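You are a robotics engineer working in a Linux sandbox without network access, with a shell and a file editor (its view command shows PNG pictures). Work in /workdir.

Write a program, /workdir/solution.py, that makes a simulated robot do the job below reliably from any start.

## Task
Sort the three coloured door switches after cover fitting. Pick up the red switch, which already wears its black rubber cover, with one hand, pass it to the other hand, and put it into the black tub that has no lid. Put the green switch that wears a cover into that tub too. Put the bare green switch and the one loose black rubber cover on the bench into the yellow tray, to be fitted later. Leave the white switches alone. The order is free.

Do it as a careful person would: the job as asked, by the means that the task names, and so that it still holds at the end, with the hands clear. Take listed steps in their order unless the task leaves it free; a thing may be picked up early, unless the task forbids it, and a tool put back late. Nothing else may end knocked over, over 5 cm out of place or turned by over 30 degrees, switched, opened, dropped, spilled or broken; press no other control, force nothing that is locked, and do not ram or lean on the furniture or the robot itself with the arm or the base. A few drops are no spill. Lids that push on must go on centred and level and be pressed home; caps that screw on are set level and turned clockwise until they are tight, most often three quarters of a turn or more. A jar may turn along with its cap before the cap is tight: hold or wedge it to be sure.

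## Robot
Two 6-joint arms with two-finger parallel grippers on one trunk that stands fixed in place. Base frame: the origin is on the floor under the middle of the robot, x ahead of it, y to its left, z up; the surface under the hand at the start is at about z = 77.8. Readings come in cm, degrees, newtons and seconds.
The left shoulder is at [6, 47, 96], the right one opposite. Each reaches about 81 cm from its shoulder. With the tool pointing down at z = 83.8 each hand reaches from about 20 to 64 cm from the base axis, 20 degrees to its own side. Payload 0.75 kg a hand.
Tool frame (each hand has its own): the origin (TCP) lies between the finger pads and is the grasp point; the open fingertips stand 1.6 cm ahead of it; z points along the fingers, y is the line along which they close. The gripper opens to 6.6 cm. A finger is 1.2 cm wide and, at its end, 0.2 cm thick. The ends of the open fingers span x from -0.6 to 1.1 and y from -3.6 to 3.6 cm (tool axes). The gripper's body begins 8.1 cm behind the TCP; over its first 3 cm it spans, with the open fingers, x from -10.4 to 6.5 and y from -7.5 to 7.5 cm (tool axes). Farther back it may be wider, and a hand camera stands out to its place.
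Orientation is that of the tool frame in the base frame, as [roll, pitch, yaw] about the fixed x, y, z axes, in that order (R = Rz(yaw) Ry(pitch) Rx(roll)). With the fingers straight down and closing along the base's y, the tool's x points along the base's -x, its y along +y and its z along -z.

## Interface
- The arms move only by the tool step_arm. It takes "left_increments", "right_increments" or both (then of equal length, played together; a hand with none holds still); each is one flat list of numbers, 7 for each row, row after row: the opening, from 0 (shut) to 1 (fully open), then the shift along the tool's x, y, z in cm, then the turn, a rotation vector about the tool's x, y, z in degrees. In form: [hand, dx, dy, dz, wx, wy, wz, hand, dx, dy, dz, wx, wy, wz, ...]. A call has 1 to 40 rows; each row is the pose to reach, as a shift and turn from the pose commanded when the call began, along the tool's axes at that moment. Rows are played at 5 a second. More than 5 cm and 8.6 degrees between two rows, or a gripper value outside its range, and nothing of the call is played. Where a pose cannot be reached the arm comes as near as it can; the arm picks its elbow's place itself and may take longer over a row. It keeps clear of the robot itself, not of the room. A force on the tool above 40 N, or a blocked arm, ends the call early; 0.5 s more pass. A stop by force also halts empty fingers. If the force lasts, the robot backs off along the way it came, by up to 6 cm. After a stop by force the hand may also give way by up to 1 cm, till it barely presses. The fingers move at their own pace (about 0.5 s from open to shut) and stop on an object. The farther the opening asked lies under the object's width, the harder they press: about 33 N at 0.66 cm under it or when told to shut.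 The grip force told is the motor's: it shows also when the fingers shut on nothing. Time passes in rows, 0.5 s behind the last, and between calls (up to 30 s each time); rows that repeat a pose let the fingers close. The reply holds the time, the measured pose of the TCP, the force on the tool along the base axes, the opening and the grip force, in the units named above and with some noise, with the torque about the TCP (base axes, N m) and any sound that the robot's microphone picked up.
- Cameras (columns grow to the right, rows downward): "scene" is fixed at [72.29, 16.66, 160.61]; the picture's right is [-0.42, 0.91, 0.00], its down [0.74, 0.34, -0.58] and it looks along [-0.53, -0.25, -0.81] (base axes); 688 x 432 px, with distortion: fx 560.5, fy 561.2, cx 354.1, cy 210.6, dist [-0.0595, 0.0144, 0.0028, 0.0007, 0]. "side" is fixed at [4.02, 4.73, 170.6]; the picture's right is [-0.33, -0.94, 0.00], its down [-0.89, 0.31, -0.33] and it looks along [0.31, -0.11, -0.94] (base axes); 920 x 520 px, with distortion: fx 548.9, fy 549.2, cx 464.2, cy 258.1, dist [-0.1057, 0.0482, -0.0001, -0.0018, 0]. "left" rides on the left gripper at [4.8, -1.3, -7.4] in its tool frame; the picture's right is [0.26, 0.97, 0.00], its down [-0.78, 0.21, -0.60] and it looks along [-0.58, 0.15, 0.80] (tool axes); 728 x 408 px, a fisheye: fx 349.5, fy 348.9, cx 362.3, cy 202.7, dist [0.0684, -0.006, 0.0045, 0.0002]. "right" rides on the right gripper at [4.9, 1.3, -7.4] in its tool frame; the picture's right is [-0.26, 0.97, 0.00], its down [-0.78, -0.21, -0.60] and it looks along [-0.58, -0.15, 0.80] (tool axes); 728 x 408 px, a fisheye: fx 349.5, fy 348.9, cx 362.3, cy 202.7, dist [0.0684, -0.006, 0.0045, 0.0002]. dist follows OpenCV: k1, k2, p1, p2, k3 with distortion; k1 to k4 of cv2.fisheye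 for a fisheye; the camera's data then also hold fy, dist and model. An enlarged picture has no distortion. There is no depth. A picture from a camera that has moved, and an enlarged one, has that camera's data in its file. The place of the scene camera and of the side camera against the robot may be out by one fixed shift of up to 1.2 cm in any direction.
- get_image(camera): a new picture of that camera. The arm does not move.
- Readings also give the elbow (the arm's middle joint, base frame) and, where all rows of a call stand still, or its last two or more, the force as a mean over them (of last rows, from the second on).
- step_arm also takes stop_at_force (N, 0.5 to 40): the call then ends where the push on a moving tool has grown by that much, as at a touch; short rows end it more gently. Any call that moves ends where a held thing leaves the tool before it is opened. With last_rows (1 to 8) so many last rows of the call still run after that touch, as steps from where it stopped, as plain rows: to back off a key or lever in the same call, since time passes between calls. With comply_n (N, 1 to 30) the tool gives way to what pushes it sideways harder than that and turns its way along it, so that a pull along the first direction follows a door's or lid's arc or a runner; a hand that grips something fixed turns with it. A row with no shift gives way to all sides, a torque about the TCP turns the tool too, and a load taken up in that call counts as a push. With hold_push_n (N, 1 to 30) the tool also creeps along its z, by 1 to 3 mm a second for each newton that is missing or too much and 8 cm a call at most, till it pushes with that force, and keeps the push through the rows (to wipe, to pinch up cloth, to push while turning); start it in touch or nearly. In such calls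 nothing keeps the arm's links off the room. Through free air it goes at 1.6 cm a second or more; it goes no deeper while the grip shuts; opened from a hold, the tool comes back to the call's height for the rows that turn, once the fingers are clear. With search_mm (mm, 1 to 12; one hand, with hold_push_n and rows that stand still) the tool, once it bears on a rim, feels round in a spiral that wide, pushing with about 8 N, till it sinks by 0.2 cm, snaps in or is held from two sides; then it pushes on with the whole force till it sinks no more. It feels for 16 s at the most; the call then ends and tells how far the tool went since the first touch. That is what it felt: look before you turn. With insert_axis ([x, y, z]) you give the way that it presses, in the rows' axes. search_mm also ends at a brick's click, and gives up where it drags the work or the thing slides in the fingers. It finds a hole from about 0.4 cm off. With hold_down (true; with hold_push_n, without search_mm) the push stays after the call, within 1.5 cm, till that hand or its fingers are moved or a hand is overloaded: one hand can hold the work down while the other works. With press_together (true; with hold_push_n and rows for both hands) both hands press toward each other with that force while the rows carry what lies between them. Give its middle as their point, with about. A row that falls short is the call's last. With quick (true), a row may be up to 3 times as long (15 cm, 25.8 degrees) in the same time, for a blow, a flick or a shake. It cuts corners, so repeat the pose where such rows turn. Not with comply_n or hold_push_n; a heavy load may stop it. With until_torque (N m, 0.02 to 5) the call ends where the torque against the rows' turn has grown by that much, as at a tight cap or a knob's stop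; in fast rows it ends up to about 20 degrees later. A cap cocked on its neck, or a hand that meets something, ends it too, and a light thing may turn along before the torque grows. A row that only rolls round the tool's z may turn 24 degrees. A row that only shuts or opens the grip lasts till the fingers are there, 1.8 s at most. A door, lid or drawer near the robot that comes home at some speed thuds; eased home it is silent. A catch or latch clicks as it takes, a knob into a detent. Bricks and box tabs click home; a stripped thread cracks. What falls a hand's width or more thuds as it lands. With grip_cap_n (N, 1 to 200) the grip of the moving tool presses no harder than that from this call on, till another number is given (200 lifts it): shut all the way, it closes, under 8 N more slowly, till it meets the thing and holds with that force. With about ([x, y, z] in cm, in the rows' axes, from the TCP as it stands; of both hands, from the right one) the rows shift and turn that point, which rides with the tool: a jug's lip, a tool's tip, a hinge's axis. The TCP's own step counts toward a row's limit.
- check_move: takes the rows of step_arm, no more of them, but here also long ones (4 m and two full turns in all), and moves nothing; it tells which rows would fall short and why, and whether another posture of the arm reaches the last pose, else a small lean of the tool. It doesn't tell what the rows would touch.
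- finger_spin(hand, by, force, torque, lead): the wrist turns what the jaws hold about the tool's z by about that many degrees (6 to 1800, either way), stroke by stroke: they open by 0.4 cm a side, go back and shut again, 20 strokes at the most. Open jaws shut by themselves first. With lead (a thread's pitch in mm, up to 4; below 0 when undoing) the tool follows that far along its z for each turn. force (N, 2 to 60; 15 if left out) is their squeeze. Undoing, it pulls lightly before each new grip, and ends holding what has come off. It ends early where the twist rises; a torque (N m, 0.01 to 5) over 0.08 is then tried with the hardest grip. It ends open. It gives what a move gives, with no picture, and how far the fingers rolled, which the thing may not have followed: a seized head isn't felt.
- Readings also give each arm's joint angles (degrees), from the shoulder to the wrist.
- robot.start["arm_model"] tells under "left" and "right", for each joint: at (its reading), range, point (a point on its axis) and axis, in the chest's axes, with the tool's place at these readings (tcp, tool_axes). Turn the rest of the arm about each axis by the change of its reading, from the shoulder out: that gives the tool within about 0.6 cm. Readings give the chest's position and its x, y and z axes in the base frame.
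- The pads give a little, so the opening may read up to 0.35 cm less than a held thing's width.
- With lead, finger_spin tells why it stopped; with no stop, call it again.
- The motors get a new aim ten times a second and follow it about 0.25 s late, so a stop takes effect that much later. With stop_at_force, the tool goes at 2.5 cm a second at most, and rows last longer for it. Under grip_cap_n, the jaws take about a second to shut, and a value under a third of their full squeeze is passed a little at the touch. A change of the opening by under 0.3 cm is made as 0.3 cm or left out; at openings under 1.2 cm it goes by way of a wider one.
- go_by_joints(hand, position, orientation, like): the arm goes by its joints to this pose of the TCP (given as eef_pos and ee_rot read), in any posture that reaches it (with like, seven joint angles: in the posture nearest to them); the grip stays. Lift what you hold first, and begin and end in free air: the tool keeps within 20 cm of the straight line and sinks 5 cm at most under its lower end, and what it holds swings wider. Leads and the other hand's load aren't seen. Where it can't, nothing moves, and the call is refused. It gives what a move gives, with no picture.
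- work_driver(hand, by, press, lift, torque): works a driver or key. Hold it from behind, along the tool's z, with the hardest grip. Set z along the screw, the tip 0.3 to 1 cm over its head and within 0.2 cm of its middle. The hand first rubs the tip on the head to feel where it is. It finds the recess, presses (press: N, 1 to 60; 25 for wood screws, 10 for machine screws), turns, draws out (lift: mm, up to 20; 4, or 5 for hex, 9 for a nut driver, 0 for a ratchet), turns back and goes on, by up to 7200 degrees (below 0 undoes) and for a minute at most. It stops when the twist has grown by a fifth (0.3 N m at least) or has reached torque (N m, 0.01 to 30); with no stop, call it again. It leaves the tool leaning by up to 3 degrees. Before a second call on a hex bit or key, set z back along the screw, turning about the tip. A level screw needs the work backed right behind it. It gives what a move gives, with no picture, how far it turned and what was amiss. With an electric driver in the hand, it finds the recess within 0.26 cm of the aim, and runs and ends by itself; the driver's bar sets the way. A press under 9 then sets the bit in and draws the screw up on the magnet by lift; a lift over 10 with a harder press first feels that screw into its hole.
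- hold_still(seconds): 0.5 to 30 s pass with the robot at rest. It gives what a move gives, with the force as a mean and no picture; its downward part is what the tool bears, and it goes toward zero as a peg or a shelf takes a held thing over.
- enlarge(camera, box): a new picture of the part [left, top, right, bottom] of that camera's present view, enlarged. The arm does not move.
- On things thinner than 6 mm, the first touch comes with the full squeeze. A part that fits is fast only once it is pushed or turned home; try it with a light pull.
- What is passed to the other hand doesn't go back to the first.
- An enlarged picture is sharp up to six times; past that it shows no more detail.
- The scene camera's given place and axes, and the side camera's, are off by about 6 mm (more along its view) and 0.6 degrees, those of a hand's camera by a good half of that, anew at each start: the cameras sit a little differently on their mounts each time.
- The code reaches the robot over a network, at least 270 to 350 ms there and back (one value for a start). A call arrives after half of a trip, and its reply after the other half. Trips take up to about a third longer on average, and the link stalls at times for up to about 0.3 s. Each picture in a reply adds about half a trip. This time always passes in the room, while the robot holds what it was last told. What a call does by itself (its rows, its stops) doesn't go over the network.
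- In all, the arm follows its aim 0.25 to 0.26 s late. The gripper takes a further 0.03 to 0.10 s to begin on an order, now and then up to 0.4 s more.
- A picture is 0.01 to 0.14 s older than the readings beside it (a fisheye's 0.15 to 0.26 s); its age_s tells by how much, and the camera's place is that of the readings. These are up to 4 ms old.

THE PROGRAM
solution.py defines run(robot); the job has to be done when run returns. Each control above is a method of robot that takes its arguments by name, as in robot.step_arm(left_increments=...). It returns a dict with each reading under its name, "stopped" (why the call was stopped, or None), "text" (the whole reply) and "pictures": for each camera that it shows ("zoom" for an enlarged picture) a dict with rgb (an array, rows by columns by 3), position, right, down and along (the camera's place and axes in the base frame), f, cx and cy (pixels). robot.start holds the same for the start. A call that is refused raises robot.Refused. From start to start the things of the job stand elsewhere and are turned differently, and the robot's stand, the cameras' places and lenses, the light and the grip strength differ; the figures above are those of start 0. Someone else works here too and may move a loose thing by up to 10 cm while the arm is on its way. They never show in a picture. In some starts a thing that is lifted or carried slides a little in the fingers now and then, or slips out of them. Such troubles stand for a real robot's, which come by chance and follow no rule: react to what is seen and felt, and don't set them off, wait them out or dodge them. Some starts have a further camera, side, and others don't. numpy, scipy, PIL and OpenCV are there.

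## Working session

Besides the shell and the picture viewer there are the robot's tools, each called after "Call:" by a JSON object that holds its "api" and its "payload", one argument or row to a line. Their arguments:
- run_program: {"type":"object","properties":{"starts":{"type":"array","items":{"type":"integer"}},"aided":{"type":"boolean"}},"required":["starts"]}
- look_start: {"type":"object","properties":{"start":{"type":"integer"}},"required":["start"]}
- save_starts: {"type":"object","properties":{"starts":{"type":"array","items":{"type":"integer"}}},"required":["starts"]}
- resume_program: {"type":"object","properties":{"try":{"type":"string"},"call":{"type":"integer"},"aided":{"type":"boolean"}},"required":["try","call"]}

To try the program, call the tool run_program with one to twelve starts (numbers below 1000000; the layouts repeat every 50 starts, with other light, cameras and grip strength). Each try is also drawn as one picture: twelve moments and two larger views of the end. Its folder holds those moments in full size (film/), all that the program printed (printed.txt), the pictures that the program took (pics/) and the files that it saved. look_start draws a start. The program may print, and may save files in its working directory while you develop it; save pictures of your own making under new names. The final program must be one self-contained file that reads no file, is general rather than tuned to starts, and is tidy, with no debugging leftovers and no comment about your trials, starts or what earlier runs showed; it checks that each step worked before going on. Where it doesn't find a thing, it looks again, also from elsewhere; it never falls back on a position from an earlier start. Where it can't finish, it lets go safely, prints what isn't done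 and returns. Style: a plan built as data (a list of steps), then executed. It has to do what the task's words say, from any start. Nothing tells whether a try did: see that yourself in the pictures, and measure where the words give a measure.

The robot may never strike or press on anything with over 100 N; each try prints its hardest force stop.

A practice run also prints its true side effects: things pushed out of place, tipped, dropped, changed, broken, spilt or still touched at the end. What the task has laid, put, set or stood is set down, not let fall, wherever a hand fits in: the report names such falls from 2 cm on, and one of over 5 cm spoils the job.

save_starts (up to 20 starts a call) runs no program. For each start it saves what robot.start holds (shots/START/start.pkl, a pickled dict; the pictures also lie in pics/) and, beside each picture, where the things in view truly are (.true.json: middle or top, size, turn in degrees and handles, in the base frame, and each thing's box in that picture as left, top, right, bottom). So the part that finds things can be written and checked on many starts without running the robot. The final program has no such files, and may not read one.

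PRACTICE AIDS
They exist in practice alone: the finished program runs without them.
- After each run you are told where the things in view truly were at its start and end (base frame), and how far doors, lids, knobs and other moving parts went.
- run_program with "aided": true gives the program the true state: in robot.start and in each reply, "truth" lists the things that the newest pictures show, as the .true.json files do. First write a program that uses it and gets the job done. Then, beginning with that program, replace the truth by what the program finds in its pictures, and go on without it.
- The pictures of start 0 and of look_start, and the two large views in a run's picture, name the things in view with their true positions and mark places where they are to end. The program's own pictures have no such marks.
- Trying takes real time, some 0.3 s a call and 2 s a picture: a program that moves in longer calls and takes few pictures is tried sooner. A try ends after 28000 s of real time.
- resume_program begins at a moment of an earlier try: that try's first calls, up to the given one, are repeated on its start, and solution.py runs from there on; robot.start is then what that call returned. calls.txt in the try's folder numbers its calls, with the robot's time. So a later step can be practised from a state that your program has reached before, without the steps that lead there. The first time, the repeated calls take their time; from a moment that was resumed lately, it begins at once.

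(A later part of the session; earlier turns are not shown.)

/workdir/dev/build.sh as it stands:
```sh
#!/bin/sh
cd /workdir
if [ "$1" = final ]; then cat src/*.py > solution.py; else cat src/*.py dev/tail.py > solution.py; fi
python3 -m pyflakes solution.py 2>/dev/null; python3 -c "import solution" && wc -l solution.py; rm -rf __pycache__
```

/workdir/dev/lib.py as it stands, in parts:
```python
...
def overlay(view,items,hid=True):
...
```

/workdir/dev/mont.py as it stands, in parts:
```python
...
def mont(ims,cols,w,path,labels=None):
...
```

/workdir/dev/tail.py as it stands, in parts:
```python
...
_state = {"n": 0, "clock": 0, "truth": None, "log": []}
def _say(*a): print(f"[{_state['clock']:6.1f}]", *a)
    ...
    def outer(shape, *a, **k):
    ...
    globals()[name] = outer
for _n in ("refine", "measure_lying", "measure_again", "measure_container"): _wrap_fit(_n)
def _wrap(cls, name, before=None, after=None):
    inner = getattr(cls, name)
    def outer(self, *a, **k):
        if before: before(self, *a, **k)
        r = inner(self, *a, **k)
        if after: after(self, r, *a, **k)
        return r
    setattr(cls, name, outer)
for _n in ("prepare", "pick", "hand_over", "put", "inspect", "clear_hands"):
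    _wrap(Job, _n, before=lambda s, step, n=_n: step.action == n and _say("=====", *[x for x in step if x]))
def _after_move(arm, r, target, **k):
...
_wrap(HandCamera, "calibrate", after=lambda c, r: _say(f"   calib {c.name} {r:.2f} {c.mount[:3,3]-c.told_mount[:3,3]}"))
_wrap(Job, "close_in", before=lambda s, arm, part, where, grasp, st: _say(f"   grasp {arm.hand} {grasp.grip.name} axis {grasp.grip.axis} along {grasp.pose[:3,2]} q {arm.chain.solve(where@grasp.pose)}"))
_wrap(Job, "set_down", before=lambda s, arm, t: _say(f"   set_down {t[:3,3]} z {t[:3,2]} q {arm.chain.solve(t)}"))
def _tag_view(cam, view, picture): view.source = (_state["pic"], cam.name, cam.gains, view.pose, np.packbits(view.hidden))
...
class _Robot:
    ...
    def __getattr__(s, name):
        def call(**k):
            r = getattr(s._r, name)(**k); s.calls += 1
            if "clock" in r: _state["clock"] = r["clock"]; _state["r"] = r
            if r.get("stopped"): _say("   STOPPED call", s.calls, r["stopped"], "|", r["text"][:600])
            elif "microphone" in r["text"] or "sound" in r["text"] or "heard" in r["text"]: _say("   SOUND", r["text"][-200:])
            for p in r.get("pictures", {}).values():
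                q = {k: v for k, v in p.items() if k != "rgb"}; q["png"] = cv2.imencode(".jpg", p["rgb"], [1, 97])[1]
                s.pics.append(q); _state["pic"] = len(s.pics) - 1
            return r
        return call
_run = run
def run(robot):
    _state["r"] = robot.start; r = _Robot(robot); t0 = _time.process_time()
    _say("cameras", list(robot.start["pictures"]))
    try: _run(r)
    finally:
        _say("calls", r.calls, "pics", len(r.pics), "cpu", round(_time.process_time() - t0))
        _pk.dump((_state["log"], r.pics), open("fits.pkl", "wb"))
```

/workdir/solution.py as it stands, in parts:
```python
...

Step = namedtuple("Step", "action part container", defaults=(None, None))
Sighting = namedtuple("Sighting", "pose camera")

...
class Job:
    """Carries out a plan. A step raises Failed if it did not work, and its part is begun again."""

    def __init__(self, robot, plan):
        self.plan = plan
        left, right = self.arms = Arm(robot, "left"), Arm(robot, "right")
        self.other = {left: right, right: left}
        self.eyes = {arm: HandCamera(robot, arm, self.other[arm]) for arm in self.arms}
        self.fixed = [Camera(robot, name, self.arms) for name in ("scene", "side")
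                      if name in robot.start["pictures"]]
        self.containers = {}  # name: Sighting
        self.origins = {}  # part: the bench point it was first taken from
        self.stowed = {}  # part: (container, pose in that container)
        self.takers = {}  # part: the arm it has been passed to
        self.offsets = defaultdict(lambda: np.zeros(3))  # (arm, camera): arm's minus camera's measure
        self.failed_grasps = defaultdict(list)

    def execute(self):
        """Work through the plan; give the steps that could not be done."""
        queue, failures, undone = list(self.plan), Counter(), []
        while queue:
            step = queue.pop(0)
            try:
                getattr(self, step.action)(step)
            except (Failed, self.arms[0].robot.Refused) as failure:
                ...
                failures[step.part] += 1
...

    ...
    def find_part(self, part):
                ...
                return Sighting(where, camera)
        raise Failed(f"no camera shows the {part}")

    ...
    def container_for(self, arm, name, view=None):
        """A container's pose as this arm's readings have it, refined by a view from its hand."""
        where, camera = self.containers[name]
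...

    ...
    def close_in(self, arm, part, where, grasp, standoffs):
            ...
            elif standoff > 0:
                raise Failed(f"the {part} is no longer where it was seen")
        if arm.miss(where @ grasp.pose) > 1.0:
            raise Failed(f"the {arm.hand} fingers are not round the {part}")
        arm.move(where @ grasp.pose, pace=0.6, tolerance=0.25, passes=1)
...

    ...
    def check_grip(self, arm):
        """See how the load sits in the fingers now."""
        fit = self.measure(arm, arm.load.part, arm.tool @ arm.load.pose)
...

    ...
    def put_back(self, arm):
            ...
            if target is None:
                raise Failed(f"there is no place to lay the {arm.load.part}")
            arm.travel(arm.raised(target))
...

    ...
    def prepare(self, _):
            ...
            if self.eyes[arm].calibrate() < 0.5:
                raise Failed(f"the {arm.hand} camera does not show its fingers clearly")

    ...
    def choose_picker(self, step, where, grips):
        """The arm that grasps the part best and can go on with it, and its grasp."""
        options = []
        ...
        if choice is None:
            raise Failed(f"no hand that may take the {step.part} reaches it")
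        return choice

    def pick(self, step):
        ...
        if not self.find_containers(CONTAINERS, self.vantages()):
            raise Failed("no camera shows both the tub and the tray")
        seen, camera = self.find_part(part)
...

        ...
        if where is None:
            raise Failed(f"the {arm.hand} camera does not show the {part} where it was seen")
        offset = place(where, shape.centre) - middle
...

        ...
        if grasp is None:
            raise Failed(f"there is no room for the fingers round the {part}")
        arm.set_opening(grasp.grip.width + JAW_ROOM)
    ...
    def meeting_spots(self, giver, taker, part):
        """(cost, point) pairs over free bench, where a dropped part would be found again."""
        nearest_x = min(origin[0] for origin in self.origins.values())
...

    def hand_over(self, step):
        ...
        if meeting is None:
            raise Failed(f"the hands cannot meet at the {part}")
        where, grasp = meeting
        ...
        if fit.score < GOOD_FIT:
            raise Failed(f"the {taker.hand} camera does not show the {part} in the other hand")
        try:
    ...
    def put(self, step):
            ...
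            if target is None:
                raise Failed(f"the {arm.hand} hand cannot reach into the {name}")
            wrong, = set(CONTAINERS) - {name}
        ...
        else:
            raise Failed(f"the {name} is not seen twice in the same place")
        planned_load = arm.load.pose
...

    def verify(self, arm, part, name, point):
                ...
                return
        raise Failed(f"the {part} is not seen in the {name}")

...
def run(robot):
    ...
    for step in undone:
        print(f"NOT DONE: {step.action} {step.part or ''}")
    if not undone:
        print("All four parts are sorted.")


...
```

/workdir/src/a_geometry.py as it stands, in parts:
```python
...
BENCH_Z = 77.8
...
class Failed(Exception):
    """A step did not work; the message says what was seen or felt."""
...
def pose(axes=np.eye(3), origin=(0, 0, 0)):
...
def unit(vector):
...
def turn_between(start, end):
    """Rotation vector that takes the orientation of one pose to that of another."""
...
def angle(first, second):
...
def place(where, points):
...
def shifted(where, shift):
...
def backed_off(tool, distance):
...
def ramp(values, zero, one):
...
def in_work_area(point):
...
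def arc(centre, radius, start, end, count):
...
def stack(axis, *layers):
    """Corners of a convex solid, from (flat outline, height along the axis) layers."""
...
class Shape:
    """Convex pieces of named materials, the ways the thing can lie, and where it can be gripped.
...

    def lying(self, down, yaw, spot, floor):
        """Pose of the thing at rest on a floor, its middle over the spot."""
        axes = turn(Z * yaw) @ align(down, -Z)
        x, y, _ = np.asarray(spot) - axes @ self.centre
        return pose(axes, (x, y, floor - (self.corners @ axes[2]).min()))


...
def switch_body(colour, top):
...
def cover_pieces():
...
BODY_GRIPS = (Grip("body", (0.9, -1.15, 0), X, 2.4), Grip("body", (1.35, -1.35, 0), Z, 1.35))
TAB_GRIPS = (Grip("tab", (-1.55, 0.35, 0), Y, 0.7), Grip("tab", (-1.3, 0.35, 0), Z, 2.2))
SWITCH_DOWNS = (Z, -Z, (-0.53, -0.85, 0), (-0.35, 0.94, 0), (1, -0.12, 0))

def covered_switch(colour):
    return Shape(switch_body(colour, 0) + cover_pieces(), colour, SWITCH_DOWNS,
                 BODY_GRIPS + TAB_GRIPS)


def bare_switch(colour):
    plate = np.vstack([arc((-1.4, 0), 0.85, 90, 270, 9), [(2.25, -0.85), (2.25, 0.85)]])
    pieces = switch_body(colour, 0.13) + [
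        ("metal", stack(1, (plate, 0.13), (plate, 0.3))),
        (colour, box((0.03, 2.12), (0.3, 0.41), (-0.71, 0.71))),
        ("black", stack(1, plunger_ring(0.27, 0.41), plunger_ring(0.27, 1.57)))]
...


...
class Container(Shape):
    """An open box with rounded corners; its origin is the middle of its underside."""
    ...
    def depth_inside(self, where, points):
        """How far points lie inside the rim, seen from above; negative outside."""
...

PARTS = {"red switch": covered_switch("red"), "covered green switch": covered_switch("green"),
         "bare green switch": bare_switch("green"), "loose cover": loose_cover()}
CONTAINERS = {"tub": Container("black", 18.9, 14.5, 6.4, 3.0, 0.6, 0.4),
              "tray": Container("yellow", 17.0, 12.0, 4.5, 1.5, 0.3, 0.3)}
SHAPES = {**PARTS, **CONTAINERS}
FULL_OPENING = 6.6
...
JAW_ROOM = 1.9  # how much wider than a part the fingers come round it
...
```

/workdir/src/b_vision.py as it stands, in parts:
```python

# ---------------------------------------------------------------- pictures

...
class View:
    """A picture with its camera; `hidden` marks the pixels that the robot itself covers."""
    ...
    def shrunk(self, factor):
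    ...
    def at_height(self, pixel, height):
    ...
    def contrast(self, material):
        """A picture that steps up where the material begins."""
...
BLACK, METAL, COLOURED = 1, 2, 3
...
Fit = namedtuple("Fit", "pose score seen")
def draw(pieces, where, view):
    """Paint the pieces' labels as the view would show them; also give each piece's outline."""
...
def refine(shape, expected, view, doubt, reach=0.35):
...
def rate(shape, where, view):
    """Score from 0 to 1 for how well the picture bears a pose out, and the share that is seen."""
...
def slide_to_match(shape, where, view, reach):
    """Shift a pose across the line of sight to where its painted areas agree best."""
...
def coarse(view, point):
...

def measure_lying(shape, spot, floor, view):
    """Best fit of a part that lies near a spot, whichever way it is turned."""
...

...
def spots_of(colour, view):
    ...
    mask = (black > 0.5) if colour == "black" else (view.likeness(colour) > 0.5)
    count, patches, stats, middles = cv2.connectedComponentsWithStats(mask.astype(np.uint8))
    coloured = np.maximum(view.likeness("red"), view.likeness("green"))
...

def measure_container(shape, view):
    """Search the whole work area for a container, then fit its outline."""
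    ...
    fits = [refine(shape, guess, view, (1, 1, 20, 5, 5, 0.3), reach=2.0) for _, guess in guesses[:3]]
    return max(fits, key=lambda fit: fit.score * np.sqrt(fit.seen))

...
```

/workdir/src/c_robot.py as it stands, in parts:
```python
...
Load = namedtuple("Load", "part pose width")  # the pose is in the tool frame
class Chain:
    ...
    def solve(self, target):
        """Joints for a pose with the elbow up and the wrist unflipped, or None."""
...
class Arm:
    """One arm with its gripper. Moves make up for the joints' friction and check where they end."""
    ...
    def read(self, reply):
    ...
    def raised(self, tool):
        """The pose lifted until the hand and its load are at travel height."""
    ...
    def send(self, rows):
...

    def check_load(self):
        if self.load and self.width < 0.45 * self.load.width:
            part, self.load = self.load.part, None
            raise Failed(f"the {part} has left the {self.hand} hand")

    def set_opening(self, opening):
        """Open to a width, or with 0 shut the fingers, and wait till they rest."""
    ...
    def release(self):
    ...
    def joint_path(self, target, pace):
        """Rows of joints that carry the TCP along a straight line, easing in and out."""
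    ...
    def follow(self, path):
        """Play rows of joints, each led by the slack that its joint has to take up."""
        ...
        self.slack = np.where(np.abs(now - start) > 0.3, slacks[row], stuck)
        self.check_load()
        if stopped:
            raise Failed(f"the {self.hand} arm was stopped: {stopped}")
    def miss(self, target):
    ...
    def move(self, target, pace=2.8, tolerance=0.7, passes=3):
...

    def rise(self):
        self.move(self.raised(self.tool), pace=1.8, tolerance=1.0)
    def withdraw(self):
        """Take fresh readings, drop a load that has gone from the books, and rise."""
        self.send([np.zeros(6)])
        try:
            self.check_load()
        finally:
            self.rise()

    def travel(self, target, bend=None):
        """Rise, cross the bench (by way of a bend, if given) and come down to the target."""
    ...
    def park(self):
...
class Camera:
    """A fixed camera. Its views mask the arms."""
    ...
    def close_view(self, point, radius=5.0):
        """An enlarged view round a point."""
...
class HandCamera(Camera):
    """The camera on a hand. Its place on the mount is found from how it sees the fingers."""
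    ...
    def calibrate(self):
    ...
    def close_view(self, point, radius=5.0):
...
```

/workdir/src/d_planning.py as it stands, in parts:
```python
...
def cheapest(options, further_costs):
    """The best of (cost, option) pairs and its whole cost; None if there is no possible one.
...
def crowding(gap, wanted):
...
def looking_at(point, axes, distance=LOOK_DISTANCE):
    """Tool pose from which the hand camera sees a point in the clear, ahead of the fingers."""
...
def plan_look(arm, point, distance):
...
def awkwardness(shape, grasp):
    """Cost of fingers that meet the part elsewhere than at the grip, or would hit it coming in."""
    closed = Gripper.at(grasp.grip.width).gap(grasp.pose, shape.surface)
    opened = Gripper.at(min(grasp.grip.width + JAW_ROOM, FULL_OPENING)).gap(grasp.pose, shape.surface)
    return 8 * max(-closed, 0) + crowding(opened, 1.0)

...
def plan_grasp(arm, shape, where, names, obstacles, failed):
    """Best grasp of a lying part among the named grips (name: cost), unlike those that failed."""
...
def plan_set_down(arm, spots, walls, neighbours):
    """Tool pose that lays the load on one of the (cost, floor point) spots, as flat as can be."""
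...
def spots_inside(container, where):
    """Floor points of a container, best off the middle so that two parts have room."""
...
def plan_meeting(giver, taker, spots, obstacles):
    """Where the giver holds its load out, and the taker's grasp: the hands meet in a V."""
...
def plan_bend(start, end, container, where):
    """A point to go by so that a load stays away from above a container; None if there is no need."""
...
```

View /workdir/view/a.png

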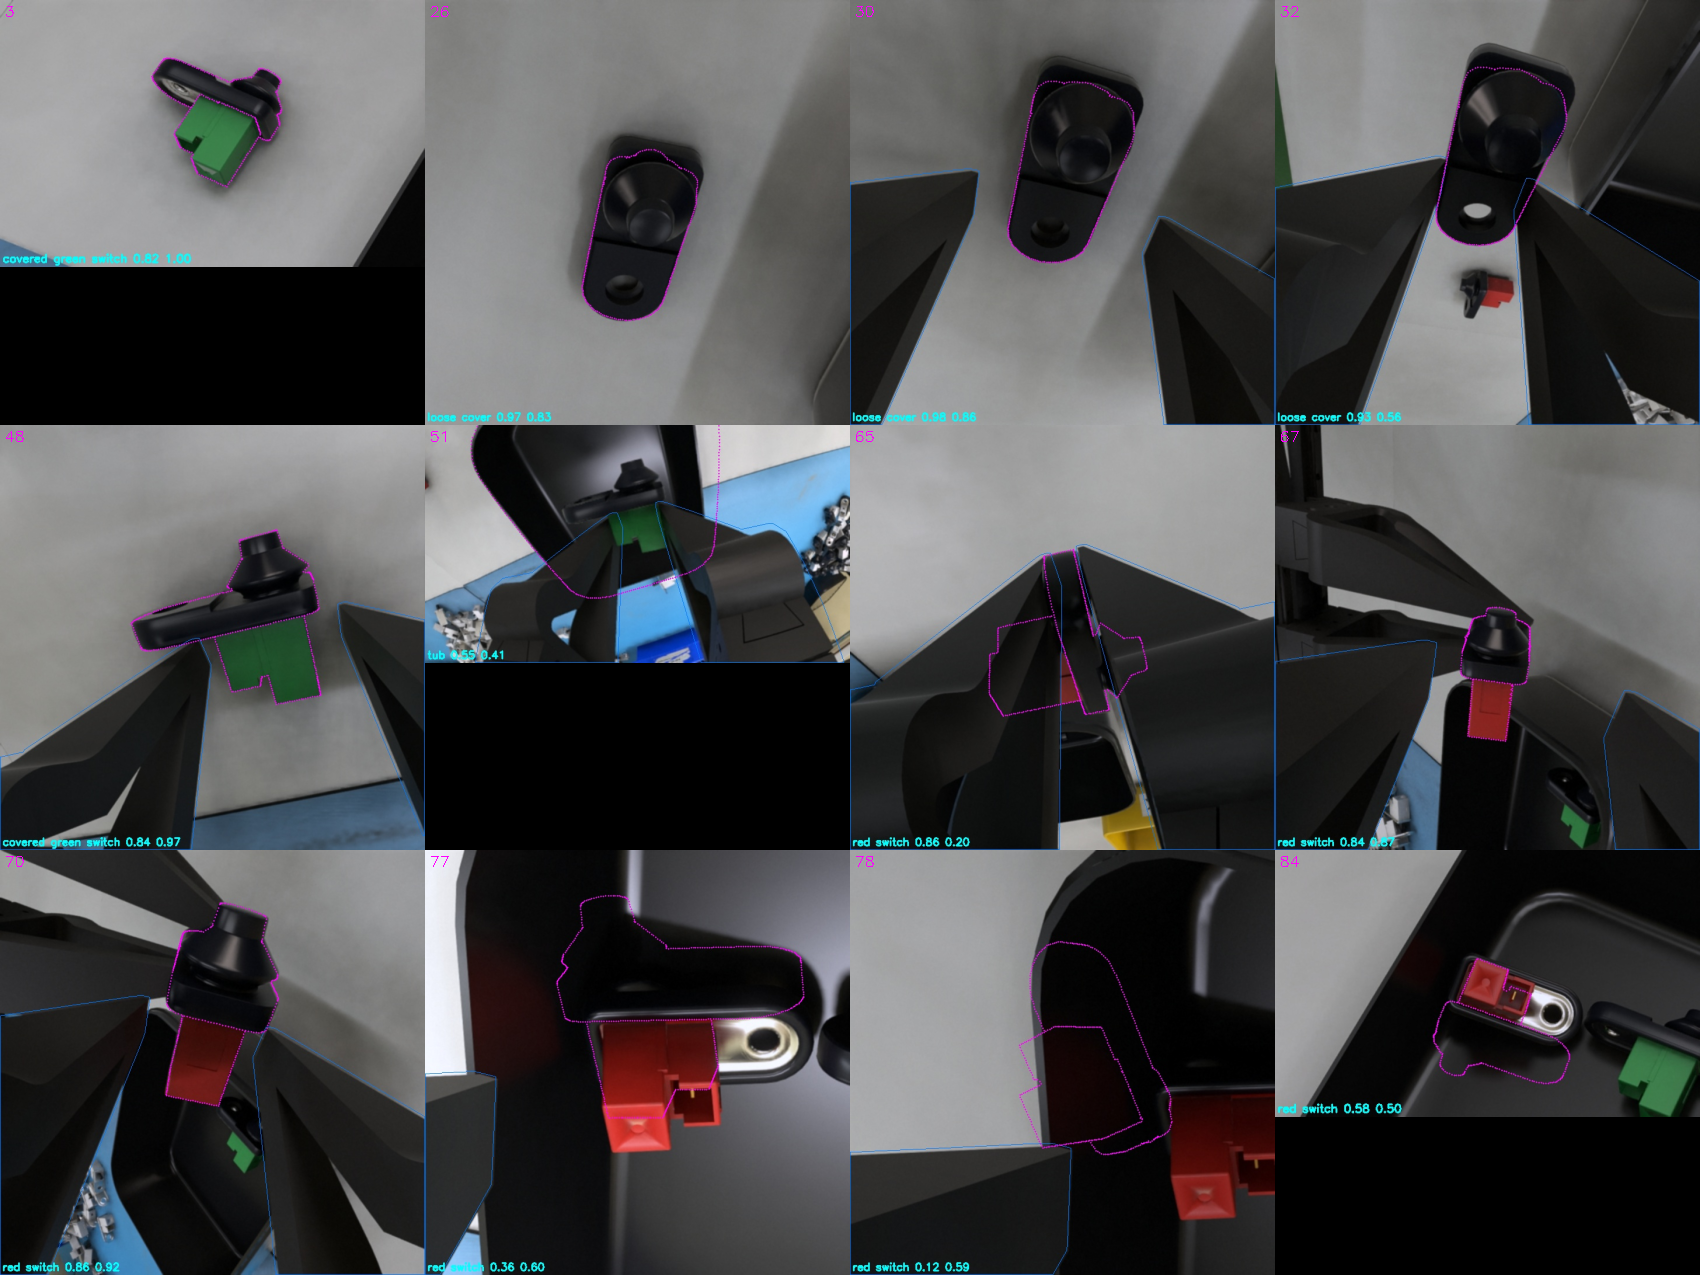

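```bash
cd /workdir && python3 - <<'E'
def edit(p, pairs):
    s=open(p).read()
    for a,b in pairs:
        assert s.count(a)==1,(p,a,s.count(a))
        s=s.replace(a,b)
    open(p,'w').write(s)
def between(p,a,b,new):
    s=open(p).read(); i=s.index(a); j=s.index(b,i) if b else len(s); open(p,'w').write(s[:i]+new+s[j:])

edit('src/a_geometry.py',[
('''def covered_switch(colour):
    return Shape(switch_body(colour, 0) + cover_pieces(), colour, SWITCH_DOWNS,
                 BODY_GRIPS + TAB_GRIPS)
''','''def metal_plate(back, front):
    outline = np.vstack([arc((-1.4, 0), 0.85, 90, 270, 9), [(2.25, -0.85), (2.25, 0.85)]])
    return "metal", stack(1, (outline, back), (outline, front))


def covered_switch(colour):
    pieces = switch_body(colour, -0.02) + [metal_plate(-0.015, -0.005)] + cover_pieces()
    return Shape(pieces, colour, SWITCH_DOWNS, BODY_GRIPS + TAB_GRIPS)
'''),
('''    plate = np.vstack([arc((-1.4, 0), 0.85, 90, 270, 9), [(2.25, -0.85), (2.25, 0.85)]])
''',''),
('''        ("metal", stack(1, (plate, 0.13), (plate, 0.3))),
''','''        metal_plate(0.13, 0.3),
'''),
('''CONTAINERS = {"tub": Container("black", 18.9, 14.5, 6.4, 3.0, 0.6, 0.4),
              "tray": Container("yellow", 17.0, 12.0, 4.5, 1.5, 0.3, 0.3)}''','''CONTAINERS = {"tub": Container("black", 18.9, 14.5, 6.4, 3.0, 0.6, 0.3),
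              "tray": Container("yellow", 17.0, 12.0, 4.5, 1.5, 0.3, 0.4)}'''),
])
between('src/b_vision.py','def measure_lying','def measure_container','''def merit(fit):
    """Ranks fits to one picture: an outline that hides in black areas counts for less."""
    return fit.score * (0.3 + 0.7 * fit.seen)


def grounded(shape, fit, view):
    """Slide a fit along the line of sight onto the bench; a long way there speaks against it."""
    sight = place(fit.pose, shape.centre) - view.pose[:3, 3]
    share = (BENCH_Z - place(fit.pose, shape.corners)[:, 2].min()) / sight[2]
    return Fit(shifted(fit.pose, share * sight), fit.score * np.exp(-(share / 0.15) ** 2), fit.seen)


def measure_lying(shape, spot, view):
    """Best fit of a part that lies near a spot, whichever way it is turned."""
    small, doubt = coarse(view, spot), (4, 4, 10, 2, 2, 1)
    fits = []
    for down in shape.downs:
        guesses = [slide_to_match(shape, shape.lying(down, yaw, spot), small, 2.0)
                   for yaw in range(0, 360, 15)]
        guesses = [guess for _, guess in sorted(guesses, key=lambda g: -g[0])]
        runner_up = next(g for g in guesses if norm(turn_between(g, guesses[0])) > 50)
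        fits += [refine(shape, guess, view, doubt) for guess in (guesses[0], runner_up)]
    fits.sort(key=lambda fit: -merit(grounded(shape, fit, view)))
    fits += [refine(shape, fit.pose, view, doubt) for fit in fits[:2]]
    return max((grounded(shape, fit, view) for fit in fits), key=merit)


def measure_again(shape, expected, view, reach=1.5):
    """Fit a part whose pose is roughly known."""
    _, guess = slide_to_match(shape, expected, coarse(view, expected[:3, 3]), reach)
    return max((refine(shape, start, view, (4, 4, 4, 0.7, 0.7, 0.7)) for start in (expected, guess)),
               key=merit)


def sits_on_switch(cover, view):
    """Whether a switch's body, of any colour, shows behind a cover that does not lie flat."""
    if angle(cover[:3, 1], Z) < 15:
        return False
    labels, _ = draw(PARTS["red switch"].pieces, cover, view)
    width = int(2 * view.scale(cover[:3, 3])) + 1
    body, ring = labels == COLOURED, (cv2.dilate(labels, np.ones((width, width))) > 0) & (labels == 0)
    if not body.any():
        return True
    return norm(np.median(view.rgb[body], axis=0) - np.median(view.rgb[ring], axis=0)) > 0.2 * view.level


def spots_of(colour, view):
    """Places on the bench where a patch of a part's size shows, the most promising first."""
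    likeness = view.likeness(colour) * (view.hidden == 0 if colour == "black" else 1)
    count, patches, stats, middles = cv2.connectedComponentsWithStats((likeness > 0.5).astype(np.uint8))
    clutter = np.maximum(likeness, 5 * np.maximum(view.likeness("red"), view.likeness("green")))
    least, most, longest = (3.5, 17, 7.5) if colour == "black" else (1.0, 13, 6.5)
    found = []
    for i in np.flatnonzero(stats[1:, 4] > 12) + 1:
        spot = view.at_height(middles[i], BENCH_Z + 1)
        scale = view.scale(spot)
        area, extent = stats[i, 4] / scale ** 2, stats[i, 2:4].max() / scale
        if in_work_area(spot) and least < area < most and extent < longest:
            distance = cv2.distanceTransform((patches != i).astype(np.uint8), cv2.DIST_L2, 3) / scale
            doubt = (clutter[(distance > 0) & (distance < 1.5)].sum() if colour == "black"
                     else -view.contrast(colour)[patches == i].sum())
            found.append((doubt / scale ** 2, spot))
    return [spot for _, spot in sorted(found, key=lambda pair: pair[0])]


''')
edit('src/b_vision.py',[("count, patches, stats, middles","_, patches, stats, middles"),
("    return max(fits, key=lambda fit: fit.score * np.sqrt(fit.seen))","    return max(fits, key=merit)")])
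edit('src/a_geometry.py',[('''    def lying(self, down, yaw, spot, floor):
        """Pose of the thing at rest on a floor, its middle over the spot."""''','''    def lying(self, down, yaw, spot):
        """Pose of the thing at rest on the bench, its middle over the spot."""'''),
("floor - (self.corners @ axes[2]).min()))","BENCH_Z - (self.corners @ axes[2]).min()))")])

edit('src/c_robot.py',[('''    def rise(self):''','''    def ease_to(self, target):
        """One slow move. If something stops the hand short, take the push off and say so."""
        way = unit(target[:3, 3] - self.tool[:3, 3])
        self.follow(self.joint_path(target, 0.6))
        short = (target[:3, 3] - self.tool[:3, 3]) @ way
        if short > 0.28:
            self.send([np.r_[-short * way @ self.tool[:3, :3], 0, 0, 0]] * 2)
        return short > 0.28

    def rise(self):'''),
('''        """Take fresh readings, drop a load that has gone from the books, and rise."""
        self.send([np.zeros(6)])
        try:
            self.check_load()
        finally:
            self.rise()
''','''        """Rise from wherever the hand is, forgetting a load that is gone."""
        self.send([np.zeros(6)])
        if self.lost_load():
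            self.load = None
        self.rise()
'''),
('''    def check_load(self):
        if self.load and self.width < 0.45 * self.load.width:
            part, self.load = self.load.part, None
            raise Failed(f"the {part} has left the {self.hand} hand")
''','''    def lost_load(self):
        return self.load is not None and self.width < 0.45 * self.load.width
'''),
('''        self.check_load()
        if stopped:''','''        if self.lost_load():
            raise Failed(f"the {self.load.part} has left the {self.hand} hand")
        if stopped:'''),
])
edit('src/d_planning.py',[('''    """Cost of fingers that meet the part elsewhere than at the grip, or would hit it coming in."""''','''    """Cost of fingers that meet the part off the grip, may hit it coming in, or hide it."""'''),
("    return 8 * max(-closed, 0) + crowding(opened, 1.0)","    hidden = ramp(place(inv(grasp.pose), shape.centre)[0], 0, -1.5)\n    return 8 * max(-closed, 0) + crowding(opened, 1.0) + hidden")])
E
cat > src/e_job.py <<'E'


# ---------------------------------------------------------------- the job

Step = namedtuple("Step", "action part container", defaults=(None, None))
Sighting = namedtuple("Sighting", "pose camera")

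GOOD_FIT = 0.45
TRIES = 7  # failures allowed for each part
PLAIN_GRIPS = {"body": 0, "middle": 0, "tab": 1.5, "ends": 2}  # name: cost
PASSING_GRIPS = {"tab": 0}  # leaves the body free for the other hand
LOOKOUTS = np.array([(x, y, BENCH_Z + 1) for x in (32, 43, 54) for y in (3, -20, 26, -40, 44)])


def build_plan():
    routes = [("bare green switch", "tray", ("pick", "put", "inspect")),
              ("loose cover", "tray", ("pick", "put", "inspect")),
              ("covered green switch", "tub", ("pick", "put", "inspect")),
              ("red switch", "tub", ("pick", "hand_over", "put", "inspect"))]
    return ([Step("prepare")]
            + [Step(action, part, container) for part, container, actions in routes for action in actions]
            + [Step("inspect", part, container) for part, container, _ in routes[:-1]]
            + [Step("clear_hands")])


class Job:
    """Carries out a plan. A step raises Failed if it did not work, and its part is begun again."""

    def __init__(self, robot, plan):
        self.plan, self.setbacks = plan, (Failed, robot.Refused)
        left, right = self.arms = Arm(robot, "left"), Arm(robot, "right")
        self.other = {left: right, right: left}
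        self.eyes = {arm: HandCamera(robot, arm, self.other[arm]) for arm in self.arms}
        self.fixed = [Camera(robot, name, self.arms) for name in ("scene", "side")
                      if name in robot.start["pictures"]]
        self.containers = {}  # name: Sighting
        self.origins = {}  # part: the bench point it was first taken from
        self.stowed = {}  # part: (container, pose in that container)
        self.takers = {}  # part: the arm it has been passed to
        self.offsets = defaultdict(lambda: np.zeros(3))  # (arm, camera): arm's minus camera's measure
        self.false_leads = defaultdict(list)  # (part, camera): places a closer look did not bear out
        self.failed_grasps = defaultdict(list)

    def execute(self):
        """Work through the plan; give the steps that could not be done."""
        queue, failures, undone = list(self.plan), Counter(), []
        while queue:
            step = queue.pop(0)
            try:
                getattr(self, step.action)(step)
            except self.setbacks as setback:
                print(f"{step.action} {step.part or ''}: {setback}")
                failures[step.part] += 1
                self.on_each_arm(Arm.withdraw)
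                if failures[step.part] < TRIES:
                    before = self.plan[:self.plan.index(step)]
                    queue = [s for s in before if s.part and s.part == step.part] + [step] + queue
                else:
                    undone.append(step)
                    queue = [s for s in queue if s.part != step.part or s.part is None]
                    self.on_each_arm(self.put_back)
        return undone

    def on_each_arm(self, action):
        for arm in self.arms:
            try:
                action(arm)
            except self.setbacks as setback:
                print(f"{action.__name__}: {setback}")

    # ------------------------------------------------------------ finding things

    def holder(self, part):
        return next((arm for arm in self.arms if arm.load and arm.load.part == part), None)

    def vantages(self, points=LOOKOUTS, distances=(22,)):
        """Cameras to look through: the fixed ones, then a free hand's over each of the points."""
        yield from self.fixed
        for distance, point in itertools.product(distances, points):
            for arm in sorted(self.arms, key=lambda arm: norm(arm.chain.shoulder - point)):
                lookout = plan_look(arm, point, distance) if arm.load is None else None
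                if lookout is not None:
                    self.other[arm].park()
                    arm.set_opening(FULL_OPENING)
                    arm.travel(lookout)
                    yield self.eyes[arm]
                    break

    @staticmethod
    def identify(part, camera, spots):
        """Pose of a part that an enlarged view shows at one of the spots, or None."""
        shape = PARTS[part]
        for spot in spots[:3]:
            view = camera.close_view(spot)
            fit = measure_lying(shape, spot, view)
            rivals = (measure_lying(other, spot, view) for other in PARTS.values()
                      if other.colour == shape.colour and other is not shape)
            if (fit.score > GOOD_FIT and all(merit(rival) < merit(fit) for rival in rivals)
                    and not (shape.colour == "black" and sits_on_switch(fit.pose, view))):
                return fit.pose
        return None

    def find_part(self, part):
        for camera in self.vantages():
            spots = [spot for spot in spots_of(PARTS[part].colour, camera.view())
                     if all(norm(spot - lead) > 2.5 for lead in self.false_leads[part, camera])]
            where = self.identify(part, camera, spots)
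            if where is not None:
                return Sighting(where, camera)
        self.false_leads.clear()
        raise Failed(f"no camera shows the {part}")

    def update_container(self, name, camera, view):
        """Confirm a container's place in a view or measure it anew; tell whether it was seen."""
        shape, last = CONTAINERS[name], self.containers.get(name)
        if last and last.camera is camera and camera in self.fixed:
            fit = rate(shape, last.pose, view)
            if fit.score > 0.6 and fit.seen > 0.3:
                return True
        fit = measure_container(shape, view)
        if fit.score > GOOD_FIT and fit.seen > 0.55:
            self.containers[name] = Sighting(fit.pose, camera)
            return True
        return False

    def find_containers(self, names, cameras):
        for camera in cameras:
            view = camera.view()
            names = [name for name in names if not self.update_container(name, camera, view)]
            if not names:
                return True
        return False

    def container_for(self, arm, name, view=None):
        """A container's pose as this arm's readings have it, refined by a view from its hand."""
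        where, camera = self.containers[name]
        where = shifted(where, self.offsets[arm, camera])
        if view is not None:
            fit = refine(CONTAINERS[name], where, view, (2, 2, 3, 1.2, 1.2, 0.4), reach=1.6)
            if fit.score > GOOD_FIT and fit.seen > 0.15:
                return fit.pose
        return where

    def contents(self, name, where):
        """Surface points of the parts that have been laid in a container."""
        return np.vstack([np.empty((0, 3))] + [
            place(where @ inside, PARTS[part].surface)
            for part, (container, inside) in self.stowed.items() if container == name])

    def obstacles(self, arm, view=None):
        places = {name: self.container_for(arm, name, view) for name in CONTAINERS}
        return np.vstack([points for name, where in places.items() for points in
                          (place(where, CONTAINERS[name].surface), self.contents(name, where))])

    def measure(self, arm, part, expected):
        shape = PARTS[part]
        return measure_again(shape, expected, self.eyes[arm].close_view(place(expected, shape.centre)))

    # ------------------------------------------------------------ gripping and letting go

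    def close_in(self, arm, part, where, grasp):
        """Bring the open fingers round a part, measuring it anew as they come nearer."""
        for standoff in (6, 2.5):
            arm.move(backed_off(where @ grasp.pose, standoff), pace=1.2, tolerance=0.3, passes=2)
            where, score, _ = self.measure(arm, part, where)
            if score < GOOD_FIT:
                raise Failed(f"the {part} is no longer where it was seen")
        touching = arm.ease_to(where @ grasp.pose)
        fit = self.measure(arm, part, where)
        if fit.score > GOOD_FIT and fit.seen > 0.3:
            where = fit.pose
        if arm.miss(where @ grasp.pose) > 0.9:
            raise Failed(f"the {arm.hand} fingers are not round the {part}")
        if arm.miss(where @ grasp.pose) > 0.3 and not touching:
            arm.ease_to(where @ grasp.pose)
        return where

    @staticmethod
    def grip(arm, part, where, grasp):
        inside, wanted = inv(arm.tool) @ where, grasp.grip.width
        arm.set_opening(0)
        width = arm.width
        if abs(width + 0.1 - wanted) > 0.3 + 0.1 * wanted:
            arm.set_opening(wanted + JAW_ROOM)
            raise Failed(f"the fingers shut to {width} cm on a part {wanted} cm wide")
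        arm.load = Load(part, shifted(inside, -Y * place(inside, grasp.grip.point)[1]), wanted)

    def check_grip(self, arm):
        """See how the load sits in the fingers now."""
        fit = self.measure(arm, arm.load.part, arm.tool @ arm.load.pose)
        if fit.score > GOOD_FIT and fit.seen > 0.3:
            arm.load = arm.load._replace(pose=inv(arm.tool) @ fit.pose)

    @staticmethod
    def set_down(arm, target):
        """Lower the load till it meets the surface, let go and rise; give the pose it was left in."""
        arm.move(shifted(target, 1.8 * Z), pace=1.2, tolerance=0.5)
        for height in (0.6, 0, -0.6, -1.2):
            if arm.ease_to(shifted(target, height * Z)):
                break
        if arm.tool[2, 3] - target[2, 3] > 1.5:
            raise Failed(f"the {arm.hand} hand met something above the floor")
        where = arm.tool @ arm.load.pose
        arm.release()
        arm.rise()
        return where

    def put_back(self, arm):
        """Lay a load that cannot be delivered where a part has lain."""
        if arm.load:
            spots = [(part != arm.load.part, spot) for part, spot in self.origins.items()]
            target, _ = plan_set_down(arm, spots, self.obstacles(arm), np.empty((0, 3)))
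            if target is None:
                raise Failed(f"there is no place to lay the {arm.load.part}")
            arm.travel(arm.raised(target))
            self.set_down(arm, target)

    # ------------------------------------------------------------ the steps

    def prepare(self, _):
        for arm in self.arms:
            arm.park()
            arm.set_opening(2.5)
            if self.eyes[arm].calibrate() < 0.5:
                raise Failed(f"the {arm.hand} camera does not show its fingers clearly")

    def clear_hands(self, _=None):
        for arm in self.arms:
            arm.park()

    def choose_picker(self, step, where, grips):
        """The arm that grasps the part best and can go on with it, and its grasp."""
        options = []
        for arm in [self.takers[step.part]] if step.part in self.takers else self.arms:
            grasp, cost = plan_grasp(arm, PARTS[step.part], where, grips, self.obstacles(arm),
                                     self.failed_grasps[step.part])
            carrier = self.other[arm] if grips is PASSING_GRIPS else arm
            distance = norm(self.containers[step.container].pose[:3, 3] - carrier.chain.shoulder)
            options.append((cost + max(distance - 60, 0), (arm, grasp)))
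        choice, _ = cheapest(options, lambda _: [])
        if choice is None:
            raise Failed(f"no hand that may take the {step.part} reaches it")
        return choice

    def pick(self, step):
        part, shape = step.part, PARTS[step.part]
        if self.holder(part):
            return
        self.stowed.pop(part, None)
        self.clear_hands()
        if not self.find_containers(CONTAINERS, self.vantages()):
            raise Failed("no camera shows both the tub and the tray")
        seen, camera = self.find_part(part)
        to_pass = step._replace(action="hand_over") in self.plan and part not in self.takers
        grips = PASSING_GRIPS if to_pass else PLAIN_GRIPS
        arm, grasp = self.choose_picker(step, seen, grips)

        self.other[arm].park()
        arm.set_opening(FULL_OPENING)
        middle = place(seen, shape.centre)
        arm.travel(arm.raised(looking_at(middle, (seen @ grasp.pose)[:3, :3])))
        view = self.eyes[arm].view()
        spots = sorted(spots_of(shape.colour, view), key=lambda spot: norm(spot - middle))
        where = self.identify(part, self.eyes[arm], [s for s in spots if norm(s - middle) < 6])
        if where is None:
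            self.false_leads[part, camera].append(middle)
            raise Failed(f"the {arm.hand} camera does not show the {part} where it was seen")

        grasp, _ = plan_grasp(arm, shape, where, grips, self.obstacles(arm, view),
                              self.failed_grasps[part])
        if grasp is None:
            raise Failed(f"there is no room for the fingers round the {part}")
        arm.set_opening(grasp.grip.width + JAW_ROOM)
        arm.travel(arm.raised(backed_off(where @ grasp.pose, 7)))
        self.failed_grasps[part].append(grasp)
        where = self.close_in(arm, part, where, grasp)
        self.grip(arm, part, where, grasp)
        self.failed_grasps[part].pop()

        offset = place(where, shape.centre) - middle
        if camera in self.fixed and norm(offset) < 3.5 and norm(turn_between(seen, where)) < 15:
            self.offsets[arm, camera] = offset
        self.origins.setdefault(part, np.r_[place(where, shape.centre)[:2], BENCH_Z])
        arm.rise()
        self.check_grip(arm)

    def meeting_spots(self, giver, taker):
        """(cost, point) pairs over free bench, where a dropped part would be found again."""
        nearest_x = min(origin[0] for origin in self.origins.values())
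        spots = []
        for x, y in itertools.product(nearest_x + np.array([0, 3, 6, 10]), range(-15, 22, 3)):
            spot = np.array([x, y, BENCH_Z])
            room = min(-CONTAINERS[name].depth_inside(self.container_for(giver, name), spot)
                       for name in CONTAINERS)
            far = max(norm(spot - arm.chain.shoulder) for arm in (giver, taker))
            spots.append((3 * ramp(room, 8, 0) ** 2 + far / 20, spot))
        return sorted(spots, key=lambda pair: pair[0])[:15]

    def hand_over(self, step):
        part, giver = step.part, self.holder(step.part)
        if part in self.takers:
            return
        taker = self.other[giver]
        meeting, _ = plan_meeting(giver, taker, self.meeting_spots(giver, taker), self.obstacles(giver))
        if meeting is None:
            raise Failed(f"the hands cannot meet at the {part}")
        where, grasp = meeting
        taker.park()
        giver.travel(where @ inv(giver.load.pose))
        where = giver.tool @ giver.load.pose
        taker.set_opening(grasp.grip.width + JAW_ROOM)
        taker.travel(looking_at(where[:3, 3], (where @ grasp.pose)[:3, :3]))
        fit = measure_again(PARTS[part], where, self.eyes[taker].close_view(where[:3, 3], 7), reach=4)
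        if fit.score < GOOD_FIT:
            raise Failed(f"the {taker.hand} camera does not show the {part} in the other hand")
        try:
            self.grip(taker, part, self.close_in(taker, part, fit.pose, grasp), grasp)
        except Failed:
            taker.move(backed_off(taker.tool, 8), pace=1.2)
            raise
        self.takers[part] = taker
        giver.release()
        giver.move(backed_off(giver.tool, 7), pace=1.0)
        giver.park()
        self.check_grip(taker)

    def hover(self, arm, name):
        """Carry the load over a container; give the container's pose and the tool's for laying it."""
        container, (wrong,) = CONTAINERS[name], set(CONTAINERS) - {name}
        where = self.container_for(arm, name)
        for _ in range(4):
            target, _ = plan_set_down(arm, spots_inside(container, where),
                                      place(where, container.surface), self.contents(name, where))
            if target is None:
                raise Failed(f"the {arm.hand} hand cannot reach into the {name}")
            above, planned, held = arm.raised(target), where, arm.load.pose
            arm.travel(above, plan_bend(arm.tool[:3, 3], above[:3, 3], CONTAINERS[wrong],
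                                        self.container_for(arm, wrong)))
            self.check_grip(arm)
            if not self.find_containers([name], self.fixed):
                arm.park()
                self.find_containers([name], self.vantages())
                arm.travel(above)
            where = self.container_for(arm, name, self.eyes[arm].view())
            shift = where[:3, 3] - planned[:3, 3]
            slide = np.abs(place(held, PARTS[arm.load.part].corners)
                           - place(arm.load.pose, PARTS[arm.load.part].corners)).max()
            if norm(shift) < 2.5 and abs(where[:3, 0] @ planned[:3, 0]) > 0.99 and slide < 0.6:
                return where, shifted(target, shift)
        raise Failed(f"the {name} is not seen twice in the same place")

    def put(self, step):
        arm = self.holder(step.part)
        self.other[arm].park()
        where, target = self.hover(arm, step.container)
        arm.move(arm.raised(target), tolerance=0.6)
        self.stowed[step.part] = step.container, inv(where) @ self.set_down(arm, target)

    def inspect(self, step):
        """Make sure that the part lies in its container, from above if no fixed camera shows it."""
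        part, name = step.part, step.container
        colour, container = PARTS[part].colour, CONTAINERS[name]
        self.clear_hands()
        self.find_containers([name], self.fixed)
        point = place(self.containers[name].pose @ self.stowed[part][1], PARTS[part].centre)
        for camera in self.vantages([point], (16, 24)):
            view = camera.view()
            fit = refine(container, self.containers[name].pose, view, (2, 2, 5, 2, 2, 0.4), reach=2.0)
            where = fit.pose if fit.score > GOOD_FIT else self.containers[name].pose
            spots = [spot for spot in spots_of(colour, view) if container.depth_inside(where, spot) > 0.7]
            if spots and (colour != "black" or self.identify(part, camera, spots) is not None):
                return
        raise Failed(f"the {part} is not seen in the {name}")


def run(robot):
    undone = Job(robot, build_plan()).execute()
    for step in undone:
        print(f"NOT DONE: {step.action} {step.part or ''}")
    if not undone:
        print("All four parts are sorted.")
E
python3 - <<'E'
p='/workdir/dev/tail.py'; s=open(p).read()
s=s.replace("lambda s, arm, part, where, grasp, st:","lambda s, arm, part, where, grasp:")
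s=s.replace('''_wrap(Job, "set_down", before=lambda s, arm, t: _say(f"   set_down {t[:3,3]} z {t[:3,2]} q {arm.chain.solve(t)}"))''','''_wrap(Job, "hover", after=lambda s, r, arm, name: _say(f"   set_down {r[1][:3,3]} z {r[1][:3,2]} q {arm.chain.solve(r[1])}"))
_wrap(Arm, "ease_to", after=lambda arm, r, t: _say(f"   {arm.hand} ease {arm.tool[:3,3]} err {arm.tool[:3,3]-t[:3,3]} rot {norm(turn_between(arm.tool,t)):.1f} touch {r} F {_state['r'][arm.hand+'_ft_force']}"))''')
s=s.replace('for _n in ("refine", "measure_lying"','for _n in ("rate", "refine", "measure_lying"')
s=s.replace('''"|", r["text"][:600])''','''"|", r["text"].split("\\n")[0][:200])''')
s=s.replace('''    _wrap(Job, _n, before=lambda s, step, n=_n: step.action == n and _say("=====", *[x for x in step if x]))''','''    _wrap(Job, _n, before=lambda s, step=None: step and _say("=====", *[x for x in step if x]))''')
s=s.replace("    setattr(cls, name, outer)","    outer.__name__ = name; setattr(cls, name, outer)")
s=s.replace('''        _say("calls", r.calls''','''        _say("failures:", _state.get("fails"))
        _say("calls", r.calls''')
s=s.replace('''_run = run
''','''_print = print
def print(*a):
    if not str(a[0]).startswith("["): _state.setdefault("fails", []).append(f"{_state['clock']} {a[0]}")
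    _state.setdefault("lines", []).append(" ".join(map(str, a)))
_run = run
''')
s=s.replace('''        _pk.dump(''','''        open("trace.txt", "w").write("\\n".join(_state["lines"])); _print("\\n".join(_state.get("fails", [])))
        _pk.dump(''')
open(p,'w').write(s)
E
cat > dev/refit.py <<'E'
from lib import *
def load(run):
    log,pics=pickle.load(open(glob.glob(f'/workdir/runs/{run}/fits.pkl')[0],'rb')); return {l[0]:l for l in log},pics
def view_of(l,pics):
    i,cam,gains,P,hid=l[5]; p=dict(pics[i]); p['rgb']=cv2.imdecode(p['png'],1)
    v=View(p,gains); v.pose=P; v.hidden=np.unpackbits(hid)[:v.hidden.size].reshape(v.hidden.shape)
    if 'dist' not in p: v=v.shrunk(min(1,70/v.scale(l[6][:3,3])))
    return v
if __name__=='__main__':
    log,pics=load(sys.argv[1]); ims=[];ns=[int(x) for x in sys.argv[2:]]
    for n in ns:
        l=log[n]; v=view_of(l,pics); sh=SHAPES[l[2]]; args=l[3][:1] if l[1]=='measure_lying' else l[3]
        t0=time.time()
        f=globals()[l[1]](sh,*args[:1],v,*args[1:],**l[4])
        print(n,l[1],l[2],f'was {l[7]:.2f} now {f.score:.2f} seen {f.seen:.2f}',place(f.pose,sh.centre),f.pose[:3,0],f.pose[:3,1],f'{time.time()-t0:.1f}s', sits_on_switch(f.pose,v) if sh.colour=='black' else '')
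        ims.append(overlay(v,[(sh,f.pose)]))
    cols=4 if len(ns)>6 else 3 if len(ns)>4 else 2 if len(ns)>1 else 1
    mont(ims,cols,min(1700//cols,728),'/workdir/view/a.png',ns)
E
dev/build.sh; python3 dev/refit.py 006_start0 3 4 5 6 25 26 37 54 55 77 80 84
```

```text
1533 solution.py
3 measure_lying covered green switch was 0.82 now 0.75 seen 1.00 [ 43.5  -21.08  78.97] [-0.01  1.   -0.02] [-1.   -0.02 -0.01] 0.8s 
4 measure_lying bare green switch was 0.41 now 0.33 seen 1.00 [ 45.48 -19.81  79.26] [-0.92  0.18  0.35] [-0.34  0.09 -0.94] 0.7s 
5 measure_lying covered green switch was 0.21 now 0.23 seen 1.00 [30.27  5.79 80.3 ] [ 0.07 -0.11 -0.99] [ 0.03 -0.99  0.11] 0.8s 
6 measure_lying bare green switch was 0.74 now 0.75 seen 1.00 [29.61  5.74 78.87] [-0.01  1.   -0.1 ] [-1.   -0.01 -0.01] 0.7s 
25 measure_lying loose cover was 0.90 now 0.90 seen 1.00 [28.98 -4.22 78.86] [-0.01  1.   -0.01] [-0.05  0.01  1.  ] 0.4s False
26 measure_lying loose cover was 0.97 now 0.94 seen 1.00 [30.04 -5.9  79.02] [-0.04  1.   -0.09] [-0.02  0.09  1.  ] 0.4s False
37 measure_lying loose cover was 0.89 now 0.88 seen 1.00 [29.76 18.21 78.86] [0.09 1.   0.02] [-0.05 -0.02  1.  ] 0.4s False
54 measure_lying covered green switch was 0.89 now 0.87 seen 0.74 [42.53 -3.71 78.96] [ 0.    1.   -0.02] [-1.   -0.   -0.01] 1.0s 
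55 measure_lying bare green switch was 0.38 now 0.36 seen 1.00 [43.77 -2.15 80.04] [ 0.01  0.04 -1.  ] [-0.    1.    0.04] 0.9s 
77 measure_lying red switch was 0.36 now 0.40 seen 0.70 [42.89 -9.71 79.58] [ 0.26 -0.91  0.31] [ 0.11 -0.29 -0.95] 1.0s 
80 measure_lying red switch was 0.36 now 0.61 seen 0.63 [43.22 -9.89 79.56] [ 0.2  -0.92  0.34] [-0.2  -0.38 -0.9 ] 1.0s 
84 measure_lying red switch was 0.58 now 0.54 seen 0.50 [42.57 -7.83 79.1 ] [ 0.15 -0.97  0.18] [0.97 0.18 0.18] 0.9s 
```

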